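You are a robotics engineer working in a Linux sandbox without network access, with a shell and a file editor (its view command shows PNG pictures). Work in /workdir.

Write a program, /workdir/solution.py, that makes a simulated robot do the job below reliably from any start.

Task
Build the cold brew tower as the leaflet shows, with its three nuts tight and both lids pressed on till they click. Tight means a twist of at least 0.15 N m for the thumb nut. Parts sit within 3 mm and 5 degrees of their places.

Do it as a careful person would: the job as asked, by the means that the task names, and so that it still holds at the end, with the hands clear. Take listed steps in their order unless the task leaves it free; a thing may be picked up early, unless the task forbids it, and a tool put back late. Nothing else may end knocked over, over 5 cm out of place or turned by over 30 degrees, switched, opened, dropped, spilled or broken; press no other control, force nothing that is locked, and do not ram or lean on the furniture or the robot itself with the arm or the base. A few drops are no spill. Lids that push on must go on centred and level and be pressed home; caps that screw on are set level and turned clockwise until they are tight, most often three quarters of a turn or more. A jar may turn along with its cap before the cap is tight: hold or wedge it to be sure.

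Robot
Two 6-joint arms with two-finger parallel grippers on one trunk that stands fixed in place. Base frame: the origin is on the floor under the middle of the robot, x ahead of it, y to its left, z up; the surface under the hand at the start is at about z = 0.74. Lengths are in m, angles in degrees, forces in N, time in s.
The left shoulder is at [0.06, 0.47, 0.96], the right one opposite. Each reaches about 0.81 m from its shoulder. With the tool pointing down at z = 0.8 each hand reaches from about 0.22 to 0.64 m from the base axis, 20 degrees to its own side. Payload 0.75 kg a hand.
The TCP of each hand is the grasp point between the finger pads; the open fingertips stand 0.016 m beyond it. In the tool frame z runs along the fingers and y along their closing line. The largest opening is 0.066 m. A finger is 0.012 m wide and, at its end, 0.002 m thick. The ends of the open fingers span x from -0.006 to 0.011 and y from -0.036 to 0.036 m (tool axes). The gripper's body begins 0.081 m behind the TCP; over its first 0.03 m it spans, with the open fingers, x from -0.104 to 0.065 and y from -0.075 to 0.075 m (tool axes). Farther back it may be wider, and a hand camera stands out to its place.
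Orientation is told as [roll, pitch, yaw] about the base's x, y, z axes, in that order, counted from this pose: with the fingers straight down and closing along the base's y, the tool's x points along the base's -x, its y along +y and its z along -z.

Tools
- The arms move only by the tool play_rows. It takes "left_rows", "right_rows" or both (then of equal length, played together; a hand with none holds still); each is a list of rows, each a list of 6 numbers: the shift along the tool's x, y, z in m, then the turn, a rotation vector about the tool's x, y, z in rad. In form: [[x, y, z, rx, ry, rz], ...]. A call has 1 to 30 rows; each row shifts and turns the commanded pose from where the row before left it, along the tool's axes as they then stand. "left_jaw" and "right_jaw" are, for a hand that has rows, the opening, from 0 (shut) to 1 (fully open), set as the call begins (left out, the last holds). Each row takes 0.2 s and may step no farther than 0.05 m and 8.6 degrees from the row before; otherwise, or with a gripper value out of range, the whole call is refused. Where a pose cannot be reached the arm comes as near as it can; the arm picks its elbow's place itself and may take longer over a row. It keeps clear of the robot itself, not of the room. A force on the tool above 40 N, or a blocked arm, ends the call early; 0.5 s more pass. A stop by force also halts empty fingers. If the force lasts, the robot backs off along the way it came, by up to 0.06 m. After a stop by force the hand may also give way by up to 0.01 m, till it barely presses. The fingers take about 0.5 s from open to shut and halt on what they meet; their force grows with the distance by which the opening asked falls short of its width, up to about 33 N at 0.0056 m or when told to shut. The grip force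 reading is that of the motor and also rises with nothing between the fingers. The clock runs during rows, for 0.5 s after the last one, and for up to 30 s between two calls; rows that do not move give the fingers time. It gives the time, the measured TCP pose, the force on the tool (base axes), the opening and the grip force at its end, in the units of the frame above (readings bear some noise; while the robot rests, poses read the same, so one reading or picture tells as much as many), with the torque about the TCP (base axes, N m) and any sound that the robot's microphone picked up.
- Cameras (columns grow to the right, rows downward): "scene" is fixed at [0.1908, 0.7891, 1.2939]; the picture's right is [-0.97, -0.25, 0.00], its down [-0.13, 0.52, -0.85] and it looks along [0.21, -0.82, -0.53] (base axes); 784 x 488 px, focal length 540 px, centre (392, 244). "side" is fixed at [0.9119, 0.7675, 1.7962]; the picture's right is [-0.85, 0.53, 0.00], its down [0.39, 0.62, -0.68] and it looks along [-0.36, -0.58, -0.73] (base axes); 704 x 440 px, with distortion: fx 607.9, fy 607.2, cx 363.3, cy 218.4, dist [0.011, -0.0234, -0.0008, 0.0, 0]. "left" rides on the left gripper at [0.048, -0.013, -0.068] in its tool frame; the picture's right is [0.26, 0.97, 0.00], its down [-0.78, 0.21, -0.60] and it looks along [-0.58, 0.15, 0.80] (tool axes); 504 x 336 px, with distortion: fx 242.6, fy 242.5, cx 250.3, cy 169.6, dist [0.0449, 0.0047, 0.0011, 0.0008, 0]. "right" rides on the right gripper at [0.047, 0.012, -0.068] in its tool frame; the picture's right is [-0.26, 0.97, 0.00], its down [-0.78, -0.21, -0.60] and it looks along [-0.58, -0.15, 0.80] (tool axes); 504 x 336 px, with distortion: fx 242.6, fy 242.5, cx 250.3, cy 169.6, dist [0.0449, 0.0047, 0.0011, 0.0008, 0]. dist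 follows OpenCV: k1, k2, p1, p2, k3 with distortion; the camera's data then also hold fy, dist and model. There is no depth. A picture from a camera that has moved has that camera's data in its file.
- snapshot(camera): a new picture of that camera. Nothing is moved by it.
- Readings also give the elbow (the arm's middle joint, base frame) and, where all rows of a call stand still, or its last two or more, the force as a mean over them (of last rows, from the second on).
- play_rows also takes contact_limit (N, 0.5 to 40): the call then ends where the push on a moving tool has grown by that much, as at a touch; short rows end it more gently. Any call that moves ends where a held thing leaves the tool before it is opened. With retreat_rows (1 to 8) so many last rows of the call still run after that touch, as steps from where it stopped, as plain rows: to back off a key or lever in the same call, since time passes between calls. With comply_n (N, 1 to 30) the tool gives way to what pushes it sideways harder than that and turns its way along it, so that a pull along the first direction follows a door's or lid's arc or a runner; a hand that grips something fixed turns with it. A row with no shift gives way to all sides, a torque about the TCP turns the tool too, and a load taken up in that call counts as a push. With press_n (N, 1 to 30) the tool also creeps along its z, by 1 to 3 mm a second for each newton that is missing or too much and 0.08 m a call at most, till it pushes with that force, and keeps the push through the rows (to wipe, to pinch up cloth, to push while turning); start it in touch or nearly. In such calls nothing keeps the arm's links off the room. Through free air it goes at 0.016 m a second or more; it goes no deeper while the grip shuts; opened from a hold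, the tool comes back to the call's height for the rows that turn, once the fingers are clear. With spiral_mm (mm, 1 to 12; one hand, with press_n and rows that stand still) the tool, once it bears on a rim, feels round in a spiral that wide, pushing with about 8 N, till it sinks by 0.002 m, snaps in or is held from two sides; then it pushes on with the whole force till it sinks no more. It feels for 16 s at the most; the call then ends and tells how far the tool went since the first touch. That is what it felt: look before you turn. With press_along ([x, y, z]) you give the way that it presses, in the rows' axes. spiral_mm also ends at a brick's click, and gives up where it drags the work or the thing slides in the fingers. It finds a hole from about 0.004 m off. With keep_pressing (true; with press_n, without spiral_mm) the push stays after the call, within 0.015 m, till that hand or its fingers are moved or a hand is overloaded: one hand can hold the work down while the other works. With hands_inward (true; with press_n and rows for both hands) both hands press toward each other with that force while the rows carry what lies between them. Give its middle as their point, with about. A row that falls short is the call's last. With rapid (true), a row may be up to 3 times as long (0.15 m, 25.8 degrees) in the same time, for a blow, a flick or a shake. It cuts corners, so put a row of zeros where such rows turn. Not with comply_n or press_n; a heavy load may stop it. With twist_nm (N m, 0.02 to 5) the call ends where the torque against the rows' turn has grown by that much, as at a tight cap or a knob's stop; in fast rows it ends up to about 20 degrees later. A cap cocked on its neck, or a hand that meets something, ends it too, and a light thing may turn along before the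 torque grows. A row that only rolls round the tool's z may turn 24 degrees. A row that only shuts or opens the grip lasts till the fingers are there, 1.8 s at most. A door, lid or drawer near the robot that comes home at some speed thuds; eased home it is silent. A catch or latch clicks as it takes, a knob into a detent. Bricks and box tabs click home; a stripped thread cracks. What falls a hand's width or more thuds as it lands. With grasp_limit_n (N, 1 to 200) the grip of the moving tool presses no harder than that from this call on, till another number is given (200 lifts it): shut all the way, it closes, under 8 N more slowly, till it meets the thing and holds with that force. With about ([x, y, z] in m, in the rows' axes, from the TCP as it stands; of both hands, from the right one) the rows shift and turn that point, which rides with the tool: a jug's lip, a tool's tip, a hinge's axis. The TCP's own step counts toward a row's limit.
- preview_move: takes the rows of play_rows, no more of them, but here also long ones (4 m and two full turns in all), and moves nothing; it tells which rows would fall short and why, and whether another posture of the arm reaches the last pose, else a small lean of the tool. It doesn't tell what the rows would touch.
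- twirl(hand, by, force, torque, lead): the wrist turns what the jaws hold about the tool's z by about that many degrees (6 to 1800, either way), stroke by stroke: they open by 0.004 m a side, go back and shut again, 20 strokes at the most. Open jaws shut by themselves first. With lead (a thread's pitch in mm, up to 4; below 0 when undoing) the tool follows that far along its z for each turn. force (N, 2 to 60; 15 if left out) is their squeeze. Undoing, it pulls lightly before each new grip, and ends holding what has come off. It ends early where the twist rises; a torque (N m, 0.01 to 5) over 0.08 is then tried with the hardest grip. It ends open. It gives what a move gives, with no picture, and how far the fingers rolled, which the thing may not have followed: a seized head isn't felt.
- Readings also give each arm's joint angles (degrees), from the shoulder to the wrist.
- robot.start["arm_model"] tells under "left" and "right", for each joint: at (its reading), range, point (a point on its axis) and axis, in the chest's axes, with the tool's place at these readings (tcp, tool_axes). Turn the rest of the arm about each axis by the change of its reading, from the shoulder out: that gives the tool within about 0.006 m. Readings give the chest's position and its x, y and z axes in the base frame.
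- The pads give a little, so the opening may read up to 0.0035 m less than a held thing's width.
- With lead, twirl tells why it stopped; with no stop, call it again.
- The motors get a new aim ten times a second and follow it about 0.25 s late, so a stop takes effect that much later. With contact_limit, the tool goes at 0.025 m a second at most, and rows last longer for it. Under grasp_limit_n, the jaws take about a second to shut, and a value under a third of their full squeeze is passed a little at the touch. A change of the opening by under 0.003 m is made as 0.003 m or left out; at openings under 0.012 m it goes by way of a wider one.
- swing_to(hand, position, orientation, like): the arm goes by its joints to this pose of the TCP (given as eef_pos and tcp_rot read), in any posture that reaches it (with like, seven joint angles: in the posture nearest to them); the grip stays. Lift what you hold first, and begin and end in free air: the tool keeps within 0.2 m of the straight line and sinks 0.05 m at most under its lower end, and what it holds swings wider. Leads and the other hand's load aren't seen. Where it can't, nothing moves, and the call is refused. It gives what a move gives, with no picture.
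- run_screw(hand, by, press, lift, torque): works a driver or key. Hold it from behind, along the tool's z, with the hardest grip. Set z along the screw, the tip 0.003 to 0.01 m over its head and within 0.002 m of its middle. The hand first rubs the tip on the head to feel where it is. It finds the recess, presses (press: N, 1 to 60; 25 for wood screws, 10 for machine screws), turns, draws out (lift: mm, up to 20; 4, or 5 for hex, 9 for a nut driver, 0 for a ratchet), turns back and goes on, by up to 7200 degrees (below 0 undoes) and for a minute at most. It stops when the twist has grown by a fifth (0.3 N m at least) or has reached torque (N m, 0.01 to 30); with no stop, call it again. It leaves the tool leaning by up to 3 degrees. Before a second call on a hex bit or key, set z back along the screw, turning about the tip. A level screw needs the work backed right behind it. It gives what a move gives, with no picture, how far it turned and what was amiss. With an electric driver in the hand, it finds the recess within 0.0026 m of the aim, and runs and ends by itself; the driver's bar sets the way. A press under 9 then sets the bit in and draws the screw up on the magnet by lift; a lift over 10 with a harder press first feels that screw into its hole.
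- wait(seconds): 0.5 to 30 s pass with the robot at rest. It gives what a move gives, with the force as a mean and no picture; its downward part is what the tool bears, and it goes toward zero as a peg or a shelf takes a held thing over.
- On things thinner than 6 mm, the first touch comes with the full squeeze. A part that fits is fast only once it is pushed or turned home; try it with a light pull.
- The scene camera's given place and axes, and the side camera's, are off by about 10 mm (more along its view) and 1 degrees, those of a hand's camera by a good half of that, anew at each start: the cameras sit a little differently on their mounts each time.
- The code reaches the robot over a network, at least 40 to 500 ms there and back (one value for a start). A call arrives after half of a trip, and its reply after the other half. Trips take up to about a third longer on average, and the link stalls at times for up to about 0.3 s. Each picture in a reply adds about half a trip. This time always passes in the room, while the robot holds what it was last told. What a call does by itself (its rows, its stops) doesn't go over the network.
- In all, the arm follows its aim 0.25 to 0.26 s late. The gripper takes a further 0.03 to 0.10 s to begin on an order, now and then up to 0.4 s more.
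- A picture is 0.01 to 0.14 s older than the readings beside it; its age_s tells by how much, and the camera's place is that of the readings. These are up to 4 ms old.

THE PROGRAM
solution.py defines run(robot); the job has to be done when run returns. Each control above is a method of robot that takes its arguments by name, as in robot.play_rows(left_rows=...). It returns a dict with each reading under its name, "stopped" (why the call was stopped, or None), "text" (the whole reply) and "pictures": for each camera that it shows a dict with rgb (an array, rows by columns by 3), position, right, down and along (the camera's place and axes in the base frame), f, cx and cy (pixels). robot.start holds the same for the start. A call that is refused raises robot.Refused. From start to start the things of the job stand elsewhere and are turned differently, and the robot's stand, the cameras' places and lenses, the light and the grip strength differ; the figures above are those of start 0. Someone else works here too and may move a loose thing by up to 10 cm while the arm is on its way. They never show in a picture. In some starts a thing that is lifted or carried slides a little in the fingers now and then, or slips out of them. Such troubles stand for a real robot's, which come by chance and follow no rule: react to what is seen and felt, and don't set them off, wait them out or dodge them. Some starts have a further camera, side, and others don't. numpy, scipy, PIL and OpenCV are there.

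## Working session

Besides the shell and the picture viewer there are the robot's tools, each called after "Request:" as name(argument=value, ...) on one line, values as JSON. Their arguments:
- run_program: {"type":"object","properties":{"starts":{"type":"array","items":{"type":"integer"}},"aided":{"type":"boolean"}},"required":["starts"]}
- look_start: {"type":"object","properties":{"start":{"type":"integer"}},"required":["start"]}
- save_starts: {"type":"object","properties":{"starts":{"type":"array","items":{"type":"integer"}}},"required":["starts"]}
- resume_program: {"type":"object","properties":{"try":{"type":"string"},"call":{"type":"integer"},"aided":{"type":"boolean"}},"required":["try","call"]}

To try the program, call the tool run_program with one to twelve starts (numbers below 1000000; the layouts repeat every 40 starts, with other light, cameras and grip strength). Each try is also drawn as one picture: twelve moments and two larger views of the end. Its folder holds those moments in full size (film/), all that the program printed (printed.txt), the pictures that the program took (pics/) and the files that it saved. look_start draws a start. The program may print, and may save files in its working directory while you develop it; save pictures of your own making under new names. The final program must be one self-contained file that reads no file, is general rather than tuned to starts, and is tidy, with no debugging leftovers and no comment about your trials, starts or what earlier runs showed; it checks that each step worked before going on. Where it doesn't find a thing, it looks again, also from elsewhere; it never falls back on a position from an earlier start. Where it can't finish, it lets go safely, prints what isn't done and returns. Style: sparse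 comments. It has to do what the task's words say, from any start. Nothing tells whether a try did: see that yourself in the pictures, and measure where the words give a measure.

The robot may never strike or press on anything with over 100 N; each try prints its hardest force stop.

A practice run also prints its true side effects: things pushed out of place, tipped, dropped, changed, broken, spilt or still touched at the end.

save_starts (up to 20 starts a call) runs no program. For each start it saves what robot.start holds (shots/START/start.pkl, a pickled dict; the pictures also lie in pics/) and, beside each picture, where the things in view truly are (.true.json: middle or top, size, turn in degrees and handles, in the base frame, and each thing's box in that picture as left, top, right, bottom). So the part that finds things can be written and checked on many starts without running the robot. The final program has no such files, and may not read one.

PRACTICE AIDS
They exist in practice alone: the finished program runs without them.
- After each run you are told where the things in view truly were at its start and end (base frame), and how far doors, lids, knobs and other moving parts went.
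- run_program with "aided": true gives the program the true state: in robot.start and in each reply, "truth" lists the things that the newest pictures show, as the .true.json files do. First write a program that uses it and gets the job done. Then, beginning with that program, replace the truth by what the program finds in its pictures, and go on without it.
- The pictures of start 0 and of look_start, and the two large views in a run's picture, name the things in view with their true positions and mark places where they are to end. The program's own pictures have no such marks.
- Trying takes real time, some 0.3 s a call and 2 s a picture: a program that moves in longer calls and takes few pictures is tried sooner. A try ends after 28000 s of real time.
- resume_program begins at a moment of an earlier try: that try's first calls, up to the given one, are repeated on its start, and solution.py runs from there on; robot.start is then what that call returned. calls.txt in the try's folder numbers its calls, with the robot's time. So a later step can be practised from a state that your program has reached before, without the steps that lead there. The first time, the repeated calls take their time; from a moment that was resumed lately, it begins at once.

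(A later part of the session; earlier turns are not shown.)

```bash
cd /workdir; cat src/c_arm.py src/j_hands.py
```

```text
# ---------------------------------------------------------------- arms

SINGULAR = 7 * DEG
STIFFNESS = np.array([3.3, 3.3, 3.0, 1.95, 1.95, 1.0]) / DEG


def from_reading(position, angles):
    return frame(Rotation.from_euler("xyz", angles, degrees=True).as_matrix() @ DOWN, position)


def lag(hand, q):
    """How far gravity carries each joint past its order, and how far friction holds it back."""
    load = gravity_torque(hand, q)
    sag = load * [0, 0.143, 0.15, 1.3, 0.5, 0] + [0, 0.25, 0, 0, 0, 0]
    band = np.abs(load) * [0, 0.0925, 0, 0, 0, 0] + [0.24, 0.05, 0.48, 0.1, 0.15, 0.5]
    return sag * DEG, band * DEG


class Arm:
    """One arm, moved in terms of its true joint angles."""

    def __init__(self, robot, hand):
        self.robot, self.hand = robot, hand
        self.partner = self.load = self.grip = self.aimed = None
        self.offset, self.push, self.bias = np.zeros((3, 6))
        self.fingers, self.white = np.zeros(3), np.ones(3)
        self.in_step, self.ahead = False, []
        self.heard = ""
        self.read(robot.start)
        self.lens = robot.start["pictures"][hand]
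        self.mount = self.nominal_mount = inverse(self.pose) @ camera_pose(self.lens)

    @property
    def q(self):
        return self.reading + self.offset

    @property
    def pose(self):
        return forward(self.hand, self.q)

    def points(self, fine, width=None, load=True):
        points = hand_points(self.hand, round((self.width if width is None else width) / MM), fine) + self.fingers
        return np.vstack([points, carry(self.load.seat, self.load.shape.skin)]) if load and self.load else points

    def read(self, reply):
        q = np.radians(np.delete(reply[self.hand + "_joint angles"], 2)) * SENSE[self.hand]
        told, model = from_reading(reply[self.hand + "_eef_pos"], reply[self.hand + "_tcp_rot"]), forward(self.hand, q)
        miss = np.r_[told[:3, 3] - model[:3, 3], to_rotvec(told[:3, :3] @ model[:3, :3].T)]
        weight = np.repeat([10.0, 1.0], 3)
        j = jacobian(self.hand, q) * weight[:, None]
        self.reading = q + np.linalg.solve(j.T @ j + np.eye(6), j.T @ (miss * weight))
        self.width = reply[self.hand + "_grip_width"]
        self.force, self.torque = (np.array(reply[f"{self.hand}_wrist_{kind}"]) for kind in ("force", "torque"))

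    def take(self, reply, both=False):
        self.read(reply)
        self.partner.read(reply)
        self.heard += str(reply.get("heard") or "")
        amiss = reply["stopped"] or next((key for key in reply if "out of reach" in key), None)
        for arm in (self, self.partner)[:1 + both] if amiss else ():
            arm.aimed = forward(arm.hand, arm.reading - lag(arm.hand, arm.q)[0])
            arm.in_step, arm.push = False, np.zeros(6)
        for arm in (self, self.partner):
            if arm.load and (arm.width < max(arm.grip.width - 7 * MM, 0.7 * MM) or arm is self and "left the tool" in str(amiss)):
                say('DROPPED', arm.load.name, arm.load.place * 1000, arm.width, amiss)  #D
                amiss = f"the {arm.load.name} has slipped from the fingers"
                arm.load.astray = True
                arm.unload(frame(None, [*arm.load.place[:2], TABLE]))
        if amiss:
            raise Halted(str(amiss))

    def unload(self, pose):
        self.load.holder, self.load.seat, self.load = None, pose, None

    def orders(self, path):
        """Orders that bring the joints along a path in spite of sag and friction."""
        sag, band = lag(self.hand, path)
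        at, orders = self.q, []
        for q, down, drag in zip(path, sag, band):
            moving = np.abs(q - at) > 0.045 * DEG
            self.push = np.where(moving, np.sign(q - at) * drag, self.push)
            at = np.where(moving, q, at)
            orders.append(at - self.offset - down + self.push + self.bias)
        return np.array(orders)

    def swing(self, q):
        order = self.orders(np.array([q]))[0]
        pose = forward(self.hand, order)
        angles = Rotation.from_matrix(pose[:3, :3] @ DOWN.T).as_euler("xyz", degrees=True)
        like = np.insert(np.degrees(order) * SENSE[self.hand], 2, 0)
        reply = self.robot.swing_to(hand=self.hand, position=pose[:3, 3].tolist(), orientation=angles.tolist(),
                                    like=like.tolist())
        self.aimed, self.in_step = pose, True
        self.take(reply)

    def rows(self, orders):
        """Orders as rows, which the robot takes to four decimals."""
        rows = []
        for goal in forward(self.hand, orders):
            distance, angle = apart(self.aimed, goal)
            for pose in blend(self.aimed, goal, 1 + int(max(distance / 0.048, angle / (8.4 * DEG)))):
                step = inverse(self.aimed) @ pose
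                rows.append(np.r_[step[:3, 3], to_rotvec(step[:3, :3])].round(4))
                self.aimed = twisted(self.aimed, rows[-1])
        return np.array(rows)

    def send(self, orders, partners=None, rest=2, **options):
        """Plays orders, perhaps with the other arm's, and then rests for some rows."""
        rows = {arm.hand + "_rows": arm.rows(own) for arm, own in ((self, orders), (self.partner, partners)) if own is not None}
        count = max(map(len, rows.values())) + rest
        for part in np.array_split(np.arange(count), 1 + (count - 1) // 30):
            chunks = {key: np.pad(own, ((0, count), (0, 0)))[part].tolist() for key, own in rows.items()}
            self.take(self.robot.play_rows(**chunks, **options), len(rows) > 1)

    def follow(self, path, speed=0.18, rest=2):
        """Goes through a dense path of joint angles, easing in and out."""
        path = np.vstack([self.q, path])
        poses = forward(self.hand, path)
        distance, angle = apart(poses[:-1], poses[1:])
        effort = np.maximum(np.maximum(distance, 0.27 * angle), 0.2 * np.abs(np.diff(path, axis=0)).max(1))
        rows = np.r_[0, np.cumsum(effort / (0.2 * speed) + 1e-9)]
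        count = int(rows[-1] + (2.5 if speed > 0.05 else 1))
        pace = np.minimum(np.minimum(np.arange(count) + 1, count - np.arange(count)), 3 if speed > 0.05 else 1)
        marks = np.cumsum(pace) / pace.sum() * rows[-1]
        self.send(self.orders(np.column_stack([np.interp(marks, rows, angles) for angles in path.T])), rest=rest)

    def go(self, goal, speed=0.18):
        """Straight in the joints; the stretch where the wrist is straight is left to swing_to."""
        self.bias = np.zeros(6)
        if not self.in_step:
            self.swing(self.q)
        start = self.q
        if start[4] * goal[4] < 0 or min(abs(start[4]), abs(goal[4])) < SINGULAR:
            line = np.linspace(start, goal, 100)
            inside = np.flatnonzero(np.abs(line[:, 4]) < SINGULAR)
            if inside[0] > 10:
                self.follow(line[:inside[0]], speed)
            if inside[-1] > 85:
                return self.swing(goal)
            self.swing(line[inside[-1]])
        self.follow(np.linspace(self.q, goal, 30), speed)

    def line(self, goal, speed=0.08):
        """The tool goes straight to a pose."""
        distance, angle = apart(self.pose, goal)
        path = trace(self.hand, blend(self.pose, goal, 1 + int(max(distance / 0.005, angle / (2 * DEG)))), self.q)
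        if path is None or leeway(path) < -2 * DEG:
            raise Trouble(f"out of the {self.hand} arm's reach")
        self.follow(path, speed)

    def settle(self, goal, within=0.6 * MM, tries=6, point=(0, 0, 0)):
        """Small moves till a point that rides with the tool is where the goal has it; tells whether it got there."""
        q = joints(self.hand, goal, self.q)
        if q is None:
            raise Trouble(f"out of the {self.hand} arm's reach")
        for attempt in range(tries + 1):
            miss = norm((carry(self.pose, point) - carry(goal, point)) * [1, 1, 0.4])
            if miss < within or attempt == tries:
                return miss < 2 * within
            self.push = np.zeros(6)
            self.send(self.orders(np.array([q])), rest=1)
            self.bias = np.clip(self.bias + 0.3 * (q - self.q), -0.4 * DEG, 0.4 * DEG)

    def bear(self, pose, point, force):
        """Gives each joint the lead with which a point of the tool, held up at this pose, pushes straight down."""
        q = joints(self.hand, pose, self.q)
        lead = jacobian(self.hand, q, carry(pose, point))[:3].T @ (-force * UP) / STIFFNESS
        self.send(np.array([q - self.offset - lag(self.hand, q)[0] + lead]))

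    def jaws(self, width, force=200.0):
        jaw = float(np.clip(width / FULLY_OPEN, 0, 1))
        self.take(self.robot.play_rows(**{self.hand + "_rows": [[0.0] * 6], self.hand + "_jaw": jaw},
                                       grasp_limit_n=force))

    def look(self):
        picture = self.robot.snapshot(camera=self.hand)["pictures"][self.hand]
        reading = joints(self.hand, camera_pose(picture) @ inverse(self.nominal_mount), self.reading)
        if reading is not None and np.abs(reading - self.reading).max() < 4 * DEG:
            self.reading = reading
        return View(self, picture)

    def glimpse(self, q):
        """The view that the camera would have at these joint angles."""
        view = View(self, self.lens)
        view.readings[self.hand] = q - self.offset
        view.locate()
        return view


# ---------------------------------------------------------------- handling parts

STANDING = np.array([2.5 * MM, 2.5 * MM, 1.5 * MM, 0, 0, 3 * DEG])
LEANING = np.array([0, 0, 0, 2 * DEG, 2 * DEG, 0])


def surface(thing):
    return thing.outside[::1 + len(thing.shape.skin) // 30]


def lean(pose):
    return np.arccos(np.clip(pose[2, 2], -1, 1))


def at_rest(thing):
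    return STANDING + LEANING * (thing.name == "needle" or lean(thing.pose) > DEG)


class Hands(Bench):
    """Looking closely, taking parts up and setting them down."""

    def viewpoints(self, arm, probes, count, slants, distances, through=()):
        """One or two postures from which the places of some points are best measured."""
        centre, space, pool = probes.mean(0), self.space(arm), []
        things = [thing for thing in self.things if thing not in through and not thing.astray]
        for azimuth, slant, distance in itertools.product(range(0, 360, 15), slants, distances):
            q = joints(arm.hand, sighting(arm, centre, azimuth * DEG, slant * DEG, distance, low=self.rng.uniform(12, 21) * DEG))
            if q is not None and comfort(q[None]) > 0.3 and space.clearance(q, False) > 0.022:
                view = arm.glimpse(q)
                ray = unit(centre - view.eye)
                pool.append((q, in_sight(view, probes, things).mean() ** 2 * (np.eye(3) - np.outer(ray, ray)) / distance**2))
        if not pool:
            return []
        postures, gains = map(np.array, zip(*pool))
        picks = np.array(list(itertools.combinations_with_replacement(range(len(pool)), count)))
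        doubt = np.trace(np.linalg.inv(gains[picks].sum(1) + np.eye(3)), axis1=1, axis2=2)
        effort = np.abs(postures[picks] - arm.q).max(2).mean(1) + np.ptp(postures[picks], axis=1).max(1)

        @functools.cache
        def reachable(index):
            try:
                return bool(space.route(arm.q, postures[index], 0))
            except Trouble:
                return False

        order = np.argsort(doubt * (1 + 0.1 * effort) * self.rng.uniform(1, 1.1, len(picks)))
        return next((list(postures[pick]) for pick in picks[order] if all(map(reachable, pick))), [])

    def views_from(self, arm, postures):
        views = []
        for q in sorted(postures, key=lambda q: np.abs(q - arm.q).max()):
            if np.abs(q - arm.q).max() > 1.5 * DEG:
                self.travel(arm, q)
            views.append(arm.look())
        return views

    def watch(self, arm, thing, count, slants):
        if arm.width < 0.06:
            arm.jaws(FULLY_OPEN)
        distances = 0.11 + thing.shape.height / 2 + thing.shape.radius + np.array([0.02, 0.06, 0.12, 0.2])
        return self.views_from(arm, self.viewpoints(arm, surface(thing), count, slants, distances, [thing]))

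    def nearest_arm(self, place):
        return min(self.arms, key=lambda arm: norm(place - SHOULDER[arm.hand]))

    def in_tower(self, place):
        return norm(place[:2] - self.built[0].place[:2]) < 0.09

    def inspect(self, thing):
        """Close views of a loose part, which is searched for if it has moved."""
        for _ in range(3):
            if thing.astray:
                self.search(thing)
            arm = self.nearest_arm(thing.place)
            self.park(arm.partner)
            steep = not (thing.shape.glass or self.in_tower(thing.place))
            if not self.in_tower(thing.place):
                self.unseen = [(*thing.place[:2], 0, 0.1, 0, thing.top - 0.015)]
            views = self.watch(arm, thing, 2, (25, 40, 55) if steep else (45, 60, 70))
            self.unseen, was = [], thing.seat
            score = likeness(thing, views, self.things, at_rest(thing))
            say('inspect', thing.name, round(score, 2), (thing.place - was[:3, 3]) * 1000, thing.place * 1000); keep('inspect', views, [thing], self)  #D
            if score > 0.6:
                return views
            thing.seat, thing.astray = was, True
        raise Trouble(f"the {thing.name} can't be made out")

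    def rise_over(self, place):
        """How far a part has to be lifted from a place to be clear of what is round it."""
        if not self.in_tower(place):
            return 0.07
        return max(part.top for part in self.built) + 0.014 - place[2]

    def plan(self, arm, thing, target):
        """The grip with which an arm best takes a part and brings it to a target: mark, grip and way down to the part."""
        best, shelf = (0.0, None, None), thing.name == "shelf"
        bottom = thing.outside[:, 2].min()
        floor = bottom - 0.01 * (bottom > self.built[0].place[2] + 0.011)
        for grip in GRIPS[thing.name]:
            here = self.space(arm, [thing], width=self.opening(thing, grip), other=False)
            there = self.space(arm, [thing], width=min(grip.opening, grip.width + 7 * MM), other=False)
            for tilt, spin in itertools.product(grip.tilts, range(0, 120, 6 if shelf else 120)):
                seat = seat_in(arm, grip, tilt) @ frame(turn(2, spin * DEG))
                put = best_way(there, target, seat, self.rise_over(target[:3, 3]), shelf)
                worth = put.mark * (1 - 0.3 * (shelf and grip.height > 5 * MM))
                if worth > best[0]:
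                    take = best_way(here, thing.pose, seat, self.rise_over(thing.place), shelf)
                    mark = min(worth, 0.8 * take.mark + 0.2 * worth, 1.25 * take.mark)
                    if mark > best[0] and lowest(arm, take.tool, grip.opening) > floor:
                        best = mark, grip, take
        return best

    def opening(self, thing, grip):
        return min(grip.opening, grip.width + 9 * MM) if self.in_tower(thing.place) else grip.opening

    def take(self, arm, thing, grip, way, views):
        """Grips a part, after a last look from just above it, and lifts it."""
        seat, opening, lift = inverse(way.tool) @ thing.pose, self.opening(thing, grip), self.rise_over(thing.place)
        rise = thing.top - carry(way.tool, PAD)[2] + 0.02
        self.park(arm.partner)
        arm.jaws(opening)
        self.travel(arm, way.path[0])
        arm.line(shifted(way.tool, rise * UP))
        view, was = arm.look(), thing.seat
        share, count = fit(thing, [view], self.things, at_rest(thing))
        thing.seat = was
        score = likeness(thing, [view, *views], self.things, 0.5 * at_rest(thing))
        say('last look', round(share, 2), count, round(score, 2), (thing.place - was[:3, 3]) * 1000); keep('last', [view], [thing], self)  #D
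        if share < (0.2 if thing.shape.glass else 0.35) or score < 0.5:
            thing.seat = was
            raise Trouble(f"the {thing.name} has moved")
        goal = thing.pose @ inverse(seat)
        arm.settle(shifted(goal, (rise - 0.009) * UP), 0.8 * MM, 3, PAD)
        arm.line(goal, 0.04)
        arm.settle(goal, 1.0 * MM, 2, PAD)
        arm.jaws(0, grip.force)
        say('grip', round(arm.width * 1000, 1), (carry(arm.pose, PAD) - carry(goal, PAD)) * 1000)  #D
        if not -4.5 * MM < arm.width - grip.width < 3.5 * MM or arm.width < 0.7 * MM:
            arm.jaws(opening)
            raise Trouble(f"the {thing.name} wasn't caught")
        thing.seat = inverse(arm.pose) @ thing.pose
        thing.seat[1, 3] = (thing.seat[1, 3] + seat[1, 3]) / 2
        thing.holder, arm.load, arm.grip, arm.heard = arm, thing, grip, ""
        arm.line(shifted(arm.pose, lift * UP), 0.06)
        self.regard(arm, [arm.look()])

    def regard(self, arm, views):
        """Measures how a part sits in the hand; tells whether it could."""
        load, was, fits = arm.load, arm.load.seat, []
        enough = 0.36 if load.shape.glass else 0.6
        for scale in (1, 2.5, 5):
            load.seat = was
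            share, count = fit(load, views, self.things, scale * in_hand(load))
            fits.append((share - 0.02 * scale, load.seat))
            if share > enough:
                break
        share, load.seat = max(fits, key=lambda pair: pair[0])
        d = inverse(was) @ load.seat; say('in hand', len(fits), round(share, 2), count, 'pad', (carry(inverse(d), carry(inverse(was), PAD)) - carry(inverse(was), PAD)) * -1000, 'foot', d[:3, 3] * 1000, np.degrees(to_rotvec(load.seat[:3, :3] @ was[:3, :3].T)), round(arm.width * 1000, 1)); keep('hand', views, [load], self)  #D
        if share < 0.6 * enough:
            load.seat = was
        return share >= 0.6 * enough

    def way_in(self, arm, target, tool=None):
        """The way down that brings the load to a target: the best one, or the one near a pose of the tool."""
        load, rise = arm.load, self.rise_over(target[:3, 3])
        space = self.space(arm, width=min(arm.grip.opening, arm.width + 7 * MM), load=False, other=False)
        if tool is None:
            return best_way(space, target, load.seat, rise, load.name == "shelf")
        return way_down(space, aligned(tool, load, target), rise)

    def let_go(self, arm, back=()):
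        """Opens the fingers a little and draws them straight up and off the part."""
        load, pose = arm.load, arm.load.pose
        arm.unload(pose)
        arm.jaws(min(arm.grip.opening, arm.width + 9 * MM))
        if len(back):
            arm.follow(back)
        arm.line(shifted(arm.pose, 0.012 * UP), 0.04)
        clear = max(load.top, load.place[2] + self.rise_over(load.place) - 0.014) + 0.028
        arm.line(shifted(arm.pose, max(clear - arm.pose[2, 3], 0.01) * UP))
        arm.ahead = []

    def places_for(self, thing):
        """Free places where a part may be set down, some way apart, the nearest first."""
        spots, places = self.free_spots(thing.shape.radius + 0.02, [thing]), []
        if self.room_at(thing.home[None], [thing]) > thing.shape.radius + 0.005:
            places.append(thing.home)
        for spot in spots[np.argsort(norm(spots - thing.place))]:
            if all(norm(spot - place) > 0.03 for place in places):
                places.append(spot)
        return places[:30]

    def set_down(self, arm, places):
        load = arm.load
        turns = range(0, 120, 10 if load.name == "shelf" else 120)
        for least, place in itertools.product((0.6, 0.2), places):
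            way = max((self.way_in(arm, frame(turn(2, angle * DEG), place)) for angle in turns), key=lambda way: way.mark)
            if way.mark > least:
                target = way.tool @ load.seat
                self.travel(arm, way.path[0])
                self.regard(arm, [arm.look()])
                arm.line(shifted(aligned(way.tool, load, target), 0.008 * UP))
                arm.line(shifted(aligned(way.tool, load, target), -1.5 * MM * UP), 0.025)
                self.let_go(arm)
                load.seat = frame(target[:3, :3], [*load.place[:2], place[2]])
                say('set down', load.name, load.place * 1000)  #D
                return
        raise Trouble(f"no place to set the {load.name} down")

    def best_plan(self, thing, target):
        return max(((*self.plan(arm, thing, target), arm) for arm in self.arms), key=lambda plan: plan[0])

    def relay(self, thing, target, views):
        """Moves a part to a place from where it can be brought to its target."""
        was, options = thing.seat, []
        for place in self.places_for(thing):
            thing.seat = frame(turn(2, bearing(was[:, 0])), place)
            onward, middle, thing.seat = self.best_plan(thing, target)[0], thing.seat, was
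            if onward > 0.2:
                mark, *plan = self.best_plan(thing, middle)
                options.append((min(mark, onward), place, plan))
                if sum(option[0] > 0.25 for option in options) > 2:
                    break
        mark, place, plan = max(options, key=lambda option: option[0], default=(0, None, None))
        say('relay', thing.name, mark, place)  #D
        if mark < 0.1:
            raise Trouble(f"no grip for the {thing.name}")
        grip, way, arm = plan
        self.take(arm, thing, grip, way, views)
        self.set_down(arm, [place, *self.places_for(thing)])

    def fetch(self, name, target):
        """Takes a loose part up so that it can be brought to a target; gives the arm that holds it."""
        for _ in range(3):
            if self.missing()[name] and all(thing in self.built for thing in self.things if thing.name == name):
                self.take_stock(target[:3, 3], 2.0, 18)
            loose = [thing for thing in self.things if thing.name == name and thing not in self.built]
            for thing in sorted(loose, key=lambda thing: norm(thing.place - target[:3, 3]) - thing.astray):
                views = self.inspect(thing)
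                mark, grip, way, arm = self.best_plan(thing, target)
                say('plan', name, arm.hand, round(mark, 2), grip and (round(grip.aside, 4), round(np.degrees(np.arccos(-way.tool[2, 2]))), np.degrees(way.path[-1]).round()))  #D
                if mark > 0.18:
                    self.take(arm, thing, grip, way, views)
                    return arm
            if loose:
                self.relay(thing, target, views)
        raise Trouble(f"no {name} can be had")

    def get_clear(self, arm):
        """Draws an arm out of a tight place: straight up, or back along its fingers."""
        space, pose = self.space(arm, load=False), arm.pose
        arm.ahead, arm.bias = [], np.zeros(6)
        inside = self.in_tower(arm.load.place if arm.load else pose[:3, 3])
        rise = self.rise_over(arm.load.place if arm.load else pose[:3, 3] - 0.016 * UP) if inside else 0.86 - pose[2, 3]
        ways = []
        for shift in [rise * UP] + [-0.06 * pose[:3, 2]] * (not arm.load):
            path = trace(arm.hand, shifted(pose, np.linspace(0.1, 1, 10)[:, None] * shift), arm.q)
            if path is not None and rise > 0.005:
                ways.append((min(min(map(space.clearance, path)), 2 * MM), shift))
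        if ways:
            arm.line(shifted(pose, max(ways, key=lambda way: way[0])[1]), 0.05)
```

```bash
cd /workdir; cat src/e_parts.py src/f_fit.py src/i_grips.py; cat dev/harness.py dev/mk.sh dev/full.py
```

```text
# ---------------------------------------------------------------- parts

class Shape:
    """Upright rings (x, y, inner radius, outer radius, low, high), and the edges by which they are seen.

    rims are circles (x, y, radius, height), walls are cylinders (x, y, radius, low, high) seen by their outline."""

    def __init__(self, rings, rims, walls, opaque):
        self.rings, self.rims = np.reshape(rings, (-1, 6)), np.reshape(rims, (-1, 4))
        self.walls, self.opaque = np.reshape(walls, (-1, 5)), np.reshape(opaque, (-1, 6))
        self.radius, self.height = self.rings[:, 3].max(), self.rings[:, 5].max()
        self.glass = not len(self.opaque)

    def __add__(self, other):
        return Shape(*(np.vstack(pair) for pair in zip(self.lists(), other.lists())))

    def lists(self):
        return self.rings, self.rims, self.walls, self.opaque

    def at(self, place):
        x, y, z = place
        return Shape(*(rows + by for rows, by in zip(self.lists(), (
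            [x, y, 0, 0, z, z], [x, y, 0, z], [x, y, 0, z, z], [x, y, 0, 0, z, z]))))

    def skin(self):
        return np.array([[x, y, z] + r * heading(a) for x, y, _, r, low, high in self.rings if r > 0
                         for z in spaced(low, high, 0.012) for a in spaced(0, 2 * np.pi, min(1.6, 0.011 / r))[1:]])


def turned(rings, rims, glass=False):
    """A round shape, from rings (inner, outer, low, high) and rims (radius, height) in mm."""
    rings, rims = (np.pad(np.array(rows) * MM, ((0, 0), (2, 0))) for rows in (rings, rims))
    walls = rings[rings[:, 5] - rings[:, 4] > 5 * MM][:, [0, 1, 3, 4, 5]]
    return Shape(rings, rims, walls, [] if glass else rings)


POSTS = np.array([0.055 * heading(k * 120 * DEG) for k in range(3)])
ROD = turned([(0, 3, 20, 235)], [(2.3, 235)])
PLATE = turned([(0, 75, 4, 16), (30.3, 75, 16, 20)], [(75, 4.3), (75, 20), (30.3, 20), (30.3, 16.5)])
BOARD = turned([(16.7, 68, 0, 8)], [(67.9, 0.2), (67.9, 8), (16.7, 0.3), (16.9, 7.5)])
SHAPES = {
    "base": sum(map(ROD.at, POSTS), PLATE),
    "shelf": sum(map(turned([(0, 0, 0, 0)], [(3.8, 8)]).at, POSTS), BOARD),
    "sleeve": turned([(3.5, 9, 0, 95)], [(8.9, 0.5), (8.8, 95), (4.7, 95)]),
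    "nut": turned([(0, 9, 0, 5), (0, 12.5, 5, 14.5), (0, 10.3, 14.5, 18)], [(12.2, 5.5), (12.4, 14.5), (10.3, 18)]),
    "coaster": turned([(0, 29.2, 0, 10), (26.4, 29.2, 10, 13)], [(29, 1), (29.2, 13), (26.4, 12.5)]),
    "beaker": turned([(0, 25, 0, 3), (23, 25, 3, 60)], [(24.2, 60), (25.1, 40.5), (25.1, 30.3), (25.1, 20), (23.5, 3.5)], True),
    "brown lid": turned([(7.8, 23.2, 0, 10), (7.8, 25.9, 10, 16)], [(23.2, 2.6), (25.9, 10), (25.8, 16), (7.8, 16)]),
    "cup": turned([(0, 15.4, 0, 21), (21, 23, 21, 64)], [(22.4, 64), (22.9, 56), (22.9, 50.2), (22.5, 21.5), (15, 1)], True),
    "filter": turned([(0, 18.5, 0, 4), (0, 2.1, 4, 50), (0, 6.3, 50, 62)], [(18.5, 4.2), (6.3, 49.8), (6.3, 61.3)]),
    "tank": turned([(0, 15.5, 0, 16), (27, 29.1, 16, 72)], [(28, 72), (29, 58), (29, 54), (29, 50), (29, 46), (28, 16.5)], True),
    "pale lid": turned([(3.2, 27.2, 0, 10), (3.2, 29.9, 10, 16)], [(27.2, 2.6), (29.9, 10), (29.8, 16), (3.2, 16)]),
    "needle": turned([(0, 2.5, 0, 76), (0, 8, 76, 89)], [(8.1, 76), (8, 89)])}


class Thing:
    """A part; its seat is its pose in the room, or in the tool that holds it."""

    def __init__(self, name, seat, shape=None):
        self.name, self.seat, self.shape = name, seat, shape or SHAPES[name]
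        self.holder, self.astray, self.home = None, False, seat[:3, 3]

    @property
    def pose(self):
        return self.holder.pose @ self.seat if self.holder else self.seat

    @property
    def place(self):
        return self.pose[:3, 3]

    @property
    def outside(self):
        return carry(self.pose, self.shape.skin)

    @property
    def top(self):
        return self.outside[:, 2].max()

    def seen_in(self, view):
        return view.tools[self.holder.hand] @ self.seat if self.holder else self.seat

    def rings(self):
        """Upright rings that cover it, even where it leans."""
        if self.astray:
            return np.array([[*self.place[:2], 0, 0.1 + self.shape.radius, 0, TRAY + self.shape.height]])
        x, y, inner, outer, low, high = self.shape.rings.T
        ends = [carry(self.pose, np.column_stack([x, y, z])) for z in (low, high)]
        lean = norm(self.pose[:2, 2])
        sway, rise = lean * (high - low) / 2, lean * outer
        return np.column_stack([(ends[0] + ends[1])[:, :2] / 2, np.where(inner > 0, inner - sway, -1), outer + sway,
                                np.minimum(*ends)[:, 2] - rise, np.maximum(*ends)[:, 2] + rise])[outer > 0]


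# ---------------------------------------------------------------- fitting shapes to pictures

def behind_rings(eye, points, rings, slack):
    """Which points the rings, grown by slack, hide from an eye; all in the rings' frame."""
    ray = (points - eye)[:, None]
    start = eye[:2] - rings[:, :2]
    inner, outer, low, high = (rings[:, 2:] + np.array([-1, 1, -1, 1]) * slack).T
    rise = np.where(np.abs(ray[..., 2]) < 1e-9, 1e-9, ray[..., 2])
    first, last = np.clip(np.sort([(low - eye[2]) / rise, (high - eye[2]) / rise], 0), 0, 1)
    flat = ray[..., :2]
    nearest = np.clip(-(flat * start).sum(-1) / ((flat * flat).sum(-1) + 1e-12), first, last)
    at_first, at_last, at_nearest = (norm(start + t[..., None] * flat) for t in (first, last, nearest))
    return ((last > first) & (at_nearest < outer) & ((np.maximum(at_first, at_last) > inner) | (rings[:, 2] == 0))).any(1)


def behind_hands(view, points):
    hidden = np.zeros(len(points), bool)
    for hand, tool in view.tools.items():
        back = inverse(tool)
        eye, ends = carry(back, view.eye), carry(back, points)
        for planes in hand_planes(hand, round(view.widths[hand] / MM))[:2 if hand == view.arm.hand else None]:
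            outside = planes[:, :3] @ eye + planes[:, 3] - 1.2 * MM
            closing = (ends - eye) @ planes[:, :3].T
            t = -outside / np.where(np.abs(closing) < 1e-12, 1e-12, closing)
            hidden |= np.where(closing < 0, t, 0).max(1) < np.minimum(np.where(closing >= 0, t, 1).min(1), 1)
    return hidden


def in_sight(view, points, things, own=None):
    pixels = view.project(points)
    seen = ((pixels > 4) & (pixels < np.array(view.rgb.shape[1::-1]) - 5)).all(1) & ~behind_hands(view, points)
    for thing in things:
        if not thing.shape.glass and seen.any():
            back = inverse(thing.seen_in(view))
            seen[seen] = ~behind_rings(carry(back, view.eye), carry(back, points[seen]), thing.shape.opaque,
                                       -0.25 * MM if thing is own else 0.3 * MM)
    return seen


def outline(thing, view, things):
    """Points of a thing's edges that a view shows, and the edges' directions, in the thing's frame."""
    pose, points, along = thing.seen_in(view), [np.zeros((0, 3))], [np.zeros((0, 3))]
    eye = carry(inverse(pose), view.eye)
    for x, y, radius, z in thing.shape.rims:
        step = 4 * norm(eye - [x, y, z]) / view.focal[0]
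        angles = np.linspace(0, 2 * np.pi, int(np.clip(2 * np.pi * radius / step, 12, 120)), endpoint=False)
        out = np.column_stack([np.cos(angles), np.sin(angles), 0 * angles])
        points.append([x, y, z] + radius * out)
        along.append(np.cross(UP, out))
    for x, y, radius, low, high in thing.shape.walls:
        away = eye[:2] - [x, y]
        if norm(away) > 1.2 * radius:
            step = 4 * norm(eye - [x, y, (low + high) / 2]) ** 2 / norm(away) / view.focal[0]
            levels = spaced(low + 1.5 * MM, high - 1.5 * MM, step)[:, None] * UP
            for side in (-1, 1):
                points.append([x, y, 0] + radius * heading(bearing(away) + side * np.arccos(radius / norm(away))) + levels)
                along.append(0 * levels + UP)
    points, along = np.vstack(points), np.vstack(along)
    seen = in_sight(view, carry(pose, points), {thing, *things}, thing)
    return points[seen], along[seen]


def edge_profiles(thing, views, things, reach):
    """For each edge point: the contrast across the edge, every half pixel, and its pixels' shift per twist of the thing."""
    profiles, slopes = [np.zeros((0, 4 * reach + 1))], [np.zeros((0, 6))]
    for view in views:
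        points, along = outline(thing, view, things)
        if not len(points):
            continue
        pose = thing.seen_in(view)
        nudges = [along] + [0 * points + axis for axis in np.eye(3)]
        pixels = view.project(carry(pose, points))
        tangent, *shifts = (view.project(carry(pose, points + 1e-5 * nudge)) - pixels for nudge in nudges)
        tangent = unit(tangent)
        normal = tangent[:, ::-1] * [1, -1]
        slope = np.column_stack([(shift * normal).sum(1) for shift in shifts]) / 1e-5
        slopes.append(np.hstack([slope, np.cross(points, slope)]))
        line = pixels[:, None] + normal[:, None] * np.arange(-reach - 6, reach + 6.1, 0.5)[:, None]
        colours = sum(view.sample(view.tones, line + k * tangent[:, None], cv2.INTER_CUBIC) for k in (-1.3, 0, 1.3)) / 3
        change = (ndimage.gaussian_filter1d(colours, 1.1, axis=1, order=1) ** 2).sum(2)
        contrast = 2 * np.sqrt(ndimage.gaussian_filter1d(change, 2.2 if thing.shape.glass else 0.6, axis=1))
        contrast = contrast / (contrast + 12)
        profiles.append((contrast - 0.7 * ndimage.gaussian_filter1d(contrast, 7, axis=1))[:, 12:-12])
    return np.vstack(profiles), np.vstack(slopes)


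def read_off(profiles, shifts):
    index = np.clip(np.rint(2 * shifts).astype(int) + profiles.shape[1] // 2, 0, profiles.shape[1] - 1)
    return profiles[np.arange(len(profiles)), index]


def best_twist(profiles, slopes, spread, off):
    """Searches the twists that spread allows, ever more narrowly, for the one that puts most edges on contrast."""
    rng = np.random.default_rng(0)
    slopes = slopes @ spread
    guesses = np.vstack([np.zeros(6), rng.normal(size=(1500, 6))])
    stride = np.linalg.cholesky(np.linalg.inv(slopes.T @ slopes / len(slopes) + np.eye(6)))
    for blur in (1.6, 1.0, 0.6, 0.4):
        soft = ndimage.gaussian_filter1d(profiles, 2 * blur, axis=1)
        soft[:, [0, -1]] = soft.mean()
        scores = read_off(soft, guesses @ slopes.T).mean(1) - 0.0015 * norm(guesses + off) ** 2
        best = guesses[np.argsort(-scores)[:30]]
        guesses = np.vstack([best, (best + rng.normal(size=(25, 30, 6)) @ stride.T * blur * 0.6).reshape(-1, 6)])
    return spread @ best[0]


def nearest_peaks(profiles):
    """Offset in pixels and height of the contrast's peak that best explains each edge point."""
    offsets = (np.arange(profiles.shape[1]) - profiles.shape[1] // 2) / 2
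    before, here, after = profiles[:, :-2], profiles[:, 1:-1], profiles[:, 2:]
    heights = np.where((here > before) & (here >= after), np.maximum(here, 0), 0)
    pick = np.arange(len(here)), (heights * np.exp(-0.5 * (offsets[1:-1] / 1.3) ** 2)).argmax(1)
    bend = np.minimum(before[pick] + after[pick] - 2 * here[pick], -1e-6)
    return offsets[1:-1][pick[1]] + np.clip((before[pick] - after[pick]) / (4 * bend), -0.3, 0.3), heights[pick]


def fit(thing, views, things, spread):
    """Moves a thing, about as far as spread allows, onto its edges; gives the share of them found, and how many.

    spread holds standard deviations of its twist, or is a matrix whose columns are such twists."""
    spread = np.diag(spread) if np.ndim(spread) == 1 else spread
    start, back = thing.seat, np.linalg.pinv(spread)

    def moved():
        change = inverse(start) @ thing.seat
        return back @ np.r_[change[:3, 3], to_rotvec(change[:3, :3])]

    for scale in (1.0, 0.35):
        slopes = edge_profiles(thing, views, things, 1)[1]
        if len(slopes) < 10:
            return 0.0, 0
        reach = int(np.clip(3 * scale * np.percentile(norm(slopes @ spread), 90), 3, 45))
        profiles, slopes = edge_profiles(thing, views, things, reach)
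        thing.seat = twisted(thing.seat, best_twist(profiles, slopes, scale * spread, scale * moved()))
    for slack in (0.9, 0.6, 0.5):
        profiles, slopes = edge_profiles(thing, views, things, 3)
        if len(slopes) < 10:
            return 0.0, 0
        offsets, heights = nearest_peaks(profiles)
        slopes, off, step = slopes @ spread, moved(), np.zeros(6)
        for _ in range(5):
            weights = np.minimum(heights / 0.2, 1) ** 2 / (1 + ((offsets - slopes @ step) / slack) ** 2) ** 2
            step = np.linalg.solve(slopes.T * weights @ slopes + np.eye(6), slopes.T @ (weights * offsets) - off)
        thing.seat = twisted(thing.seat, spread @ step)
    found = (heights > 0.09) & (np.abs(offsets - slopes @ step) < 0.9)
    return found.mean(), found.sum()


# ---------------------------------------------------------------- choosing grips

PAD = np.array([3.5, 0, 10]) * MM
Grip = collections.namedtuple("Grip", "aside height width opening force tilts")
Way = collections.namedtuple("Way", "mark tool path")


def grips(aside, height, width, opening, force, tilts):
    """Ways to hold a part: where the pads' middle lies from its axis and above its foot, and the jaws' widths, in mm."""
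    return [Grip(side * MM, height * MM, width * MM, opening * MM, force, np.radians(tilts)) for side in {aside, -aside}]


GRIPS = {"coaster": grips(0, 12, 58.4, 66, 12, range(30, 56, 5)),
         "beaker": grips(23.5, 56, 3, 16, 15, range(50, 61, 5)) + grips(0, 52, 50, 64, 12, range(70, 81, 5)),
         "brown lid": grips(15.5, 18, 21, 29, 20, range(9, 14)) + grips(0, 15, 51.8, 66, 15, (20, 35, 50)),
         "cup": grips(0, 57, 46, 60, 12, range(60, 81, 5)) + grips(21.5, 60, 3, 16, 15, range(50, 61, 5)),
         "filter": grips(0, 57, 12.6, 30, 15, range(20, 71, 10)),
         "sleeve": grips(0, 84, 18, 36, 20, range(35, 76, 10)),
         "shelf": grips(42, 4, 52, 66, 200, range(20, 61, 10)) + grips(42, 8.5, 52, 66, 200, range(20, 61, 10)),
         "nut": grips(0, 11, 25, 42, 15, range(0, 51, 10)),
         "tank": grips(0, 60, 58, 66, 12, range(20, 66, 10)),
         "pale lid": grips(0, 15, 59.8, 66, 20, range(15, 56, 10)),
         "needle": grips(0, 86, 16, 34, 15, range(20, 71, 10))}


def seat_in(arm, grip, tilt, pad=PAD):
    """The pose in the tool of a part that is held upright."""
    axes = aim(0.0, tilt)
    return inverse(frame(axes, [0, grip.aside, grip.height] - axes @ (pad + arm.fingers)))


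def lowest(arm, tool, opening):
    return carry(tool, arm.points(True, opening, False))[:, 2].min()


def comfort(path):
    """About 1 for a path that stays well off the joints' ends, the stretched elbow and the straight wrist."""
    bent = np.abs(path[:, 4]).min() * (np.ptp(np.sign(path[:, 4])) == 0)
    return min(leeway(path) / (10 * DEG), (bent - 8 * DEG) / (12 * DEG))


def way_down(space, tool, rise):
    """The tool's way straight down to a pose; its mark is above 0 where it will do and about 1 where it is good."""
    path = trace(space.hand, shifted(tool, spaced(rise, 0, 0.06)[:, None] * UP))
    if path is None or comfort(path) < 0:
        return Way(-9.0, tool, None)
    ease = min(comfort(path), 1.5)
    room = min(space.clearance(q) for q in path[::-1][:3]) / (9 * MM)
    return Way(min(ease, room, 1) * (1 + 0.1 * (ease + min(room, 2) - np.abs(path[:, 3]).max() / 2)), tool, path)


def best_way(space, pose, seat, rise, threefold=False):
    """The best way down to a part that is to sit so in the tool, over the turns that leave the part the same."""
    def best(turns):
        ways = [way_down(space, tool, rise) for tool in pose @ frame(turn(2, np.radians(turns))) @ inverse(seat)]
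        return max(zip(ways, turns), key=lambda pair: pair[0].mark)

    way, angle = best(range(0, 360, 120 if threefold else 6))
    return way if threefold or not -0.3 < way.mark < 1 else best(range(angle - 4, angle + 5))[0]


def aligned(tool, load, target):
    """The pose near the tool's in which it holds its load at the target."""
    spin = bearing((inverse(target) @ tool @ load.seat)[:, 0])
    return target @ frame(turn(2, spin - wrap(spin, 120 * DEG) * (load.name == "shelf"))) @ inverse(load.seat)


def in_hand(thing):
    """The twists by which a held thing may differ from what is known."""
    back = inverse(thing.seat)
    shifts, turns = back[:3, :3] * [1.5 * MM, MM, 1.5 * MM], back[:3, :3] * [1.2 * DEG, 3 * DEG, 1.2 * DEG]
    return np.block([[shifts, np.cross(carry(back, PAD), turns.T).T], [np.zeros((3, 3)), turns]])


# ================================================================ DEV HARNESS (not in the final program)
import sys as _sys, types as _types, pickle as _pickle, time as _time, traceback as _tb, os as _os
np.set_printoptions(precision=2, suppress=True, linewidth=200)
_mod = _sys.modules.setdefault('sol', _types.ModuleType('sol'))
def _register():
    for _k, _v in list(globals().items()):
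        if isinstance(_v, type) and _v.__module__ in (globals().get('__name__'), 'builtins', 'sol') and _k[0] != '_' and _v.__name__ == _k:
            try: _v.__module__ = 'sol'; setattr(_mod, _k, _v)
            except TypeError: pass
class Rec:
    def __init__(s, robot):
        s.r = robot; s.start = robot.start; s.Refused = getattr(robot, 'Refused', Exception); s.n = 0; s.log = []; s.t = robot.start.get('time', 0); s.truth = robot.start.get('truth')
    def __getattr__(s, name):
        if name.startswith('__'): raise AttributeError(name)
        f = getattr(s.r, name)
        def call(**kw):
            s.n += 1
            try: o = f(**kw)
            except Exception as e:
                say('REFUSED', name, repr(e)[:300]); raise
            s.t = o.get('time', s.t)
            if 'truth' in o: s.truth = o['truth']
            s.log.append((s.n, name, kw, {k: v for k, v in o.items() if k not in ('pictures', 'text')}))
            odd = {k: v for k, v in o.items() if v is not None and name != 'snapshot' and k not in ('text', 'time', 'pictures', 'truth', 'taken', 'taken ', 'chest position', 'chest axes', 'stops so far', 'truth') and not k.startswith(('left_', 'right_')) and 'joints allow' not in k}
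            if odd: say('ODD', name, odd)
            return o
        return call
    def __reduce__(s): return (type(None), ())
REC = None; LINES = []; KEEP = []
def say(*a):
    LINES.append(f"[{REC.n if REC else 0} {REC.t if REC else 0:.0f}] " + ' '.join(str(x) for x in a))
    if not REC: print(LINES[-1])
    elif len(LINES) % 10 == 0: open('say.txt', 'w').write('\n'.join(LINES) + '\n')
def save(name, obj):
    _register(); _pickle.dump(obj, open(name + '.pkl', 'wb'))
def harnessed(fn):
    def run(robot):
        global REC
        REC = Rec(robot); t = _time.time()
        try: fn(REC)
        except BaseException: say(_tb.format_exc()); print(_tb.format_exc()[-300:])
        finally:
            say('real', round(_time.time() - t), 'cpu', round(_time.process_time()))
            open('say.txt', 'w').write('\n'.join(LINES) + '\n'); save('calls', REC.log); save('keep', KEEP); print(LINES[-1])
    return run
def keep(tag, views, things, b):
    if not things or not views: return
    KEEP.append((len(LINES), tag, [(v.arm.hand, _png(v), v.pose, v.tools, v.widths) for v in views],
                 [(t.name, t.seat, t.holder and t.holder.hand, t.shape if t.name == 'tower' else None) for t in things],
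                 [(t.name, t.seat, t.holder and t.holder.hand) for t in b.things if t not in things], REC and REC.truth))
def restore(robot, path, n=0):
    _register()
    b = _pickle.load(open(path, 'rb')); robot.n = getattr(b, 'call_no', n)
    for a in b.arms: a.robot = robot
    return b
def checkpoint(b, name):
    b.call_no = REC.n; say('CHECKPOINT', name); save('cp_' + name, b)
    open('say.txt', 'w').write('\n'.join(LINES) + '\n')
def dump_stock(b, views, spots):
    for v in views: v.__dict__.pop('tones', None)
    if b.built: save(f'stock{REC.n}', (b, views, spots, REC.truth))
def start_no(): return int(_os.getcwd().split('start')[-1])
def _png(v):
    if not hasattr(v, 'png'): v.png = cv2.imencode('.jpg', v.rgb, [cv2.IMWRITE_JPEG_QUALITY, 97, cv2.IMWRITE_JPEG_SAMPLING_FACTOR, cv2.IMWRITE_JPEG_SAMPLING_FACTOR_444])[1]
    return v.png
#!/bin/sh
cd /workdir; (cat src/*.py dev/harness.py; for f in "$@"; do cat dev/$f; done) > solution.py; python3 -m py_compile solution.py
run = harnessed(run)
```

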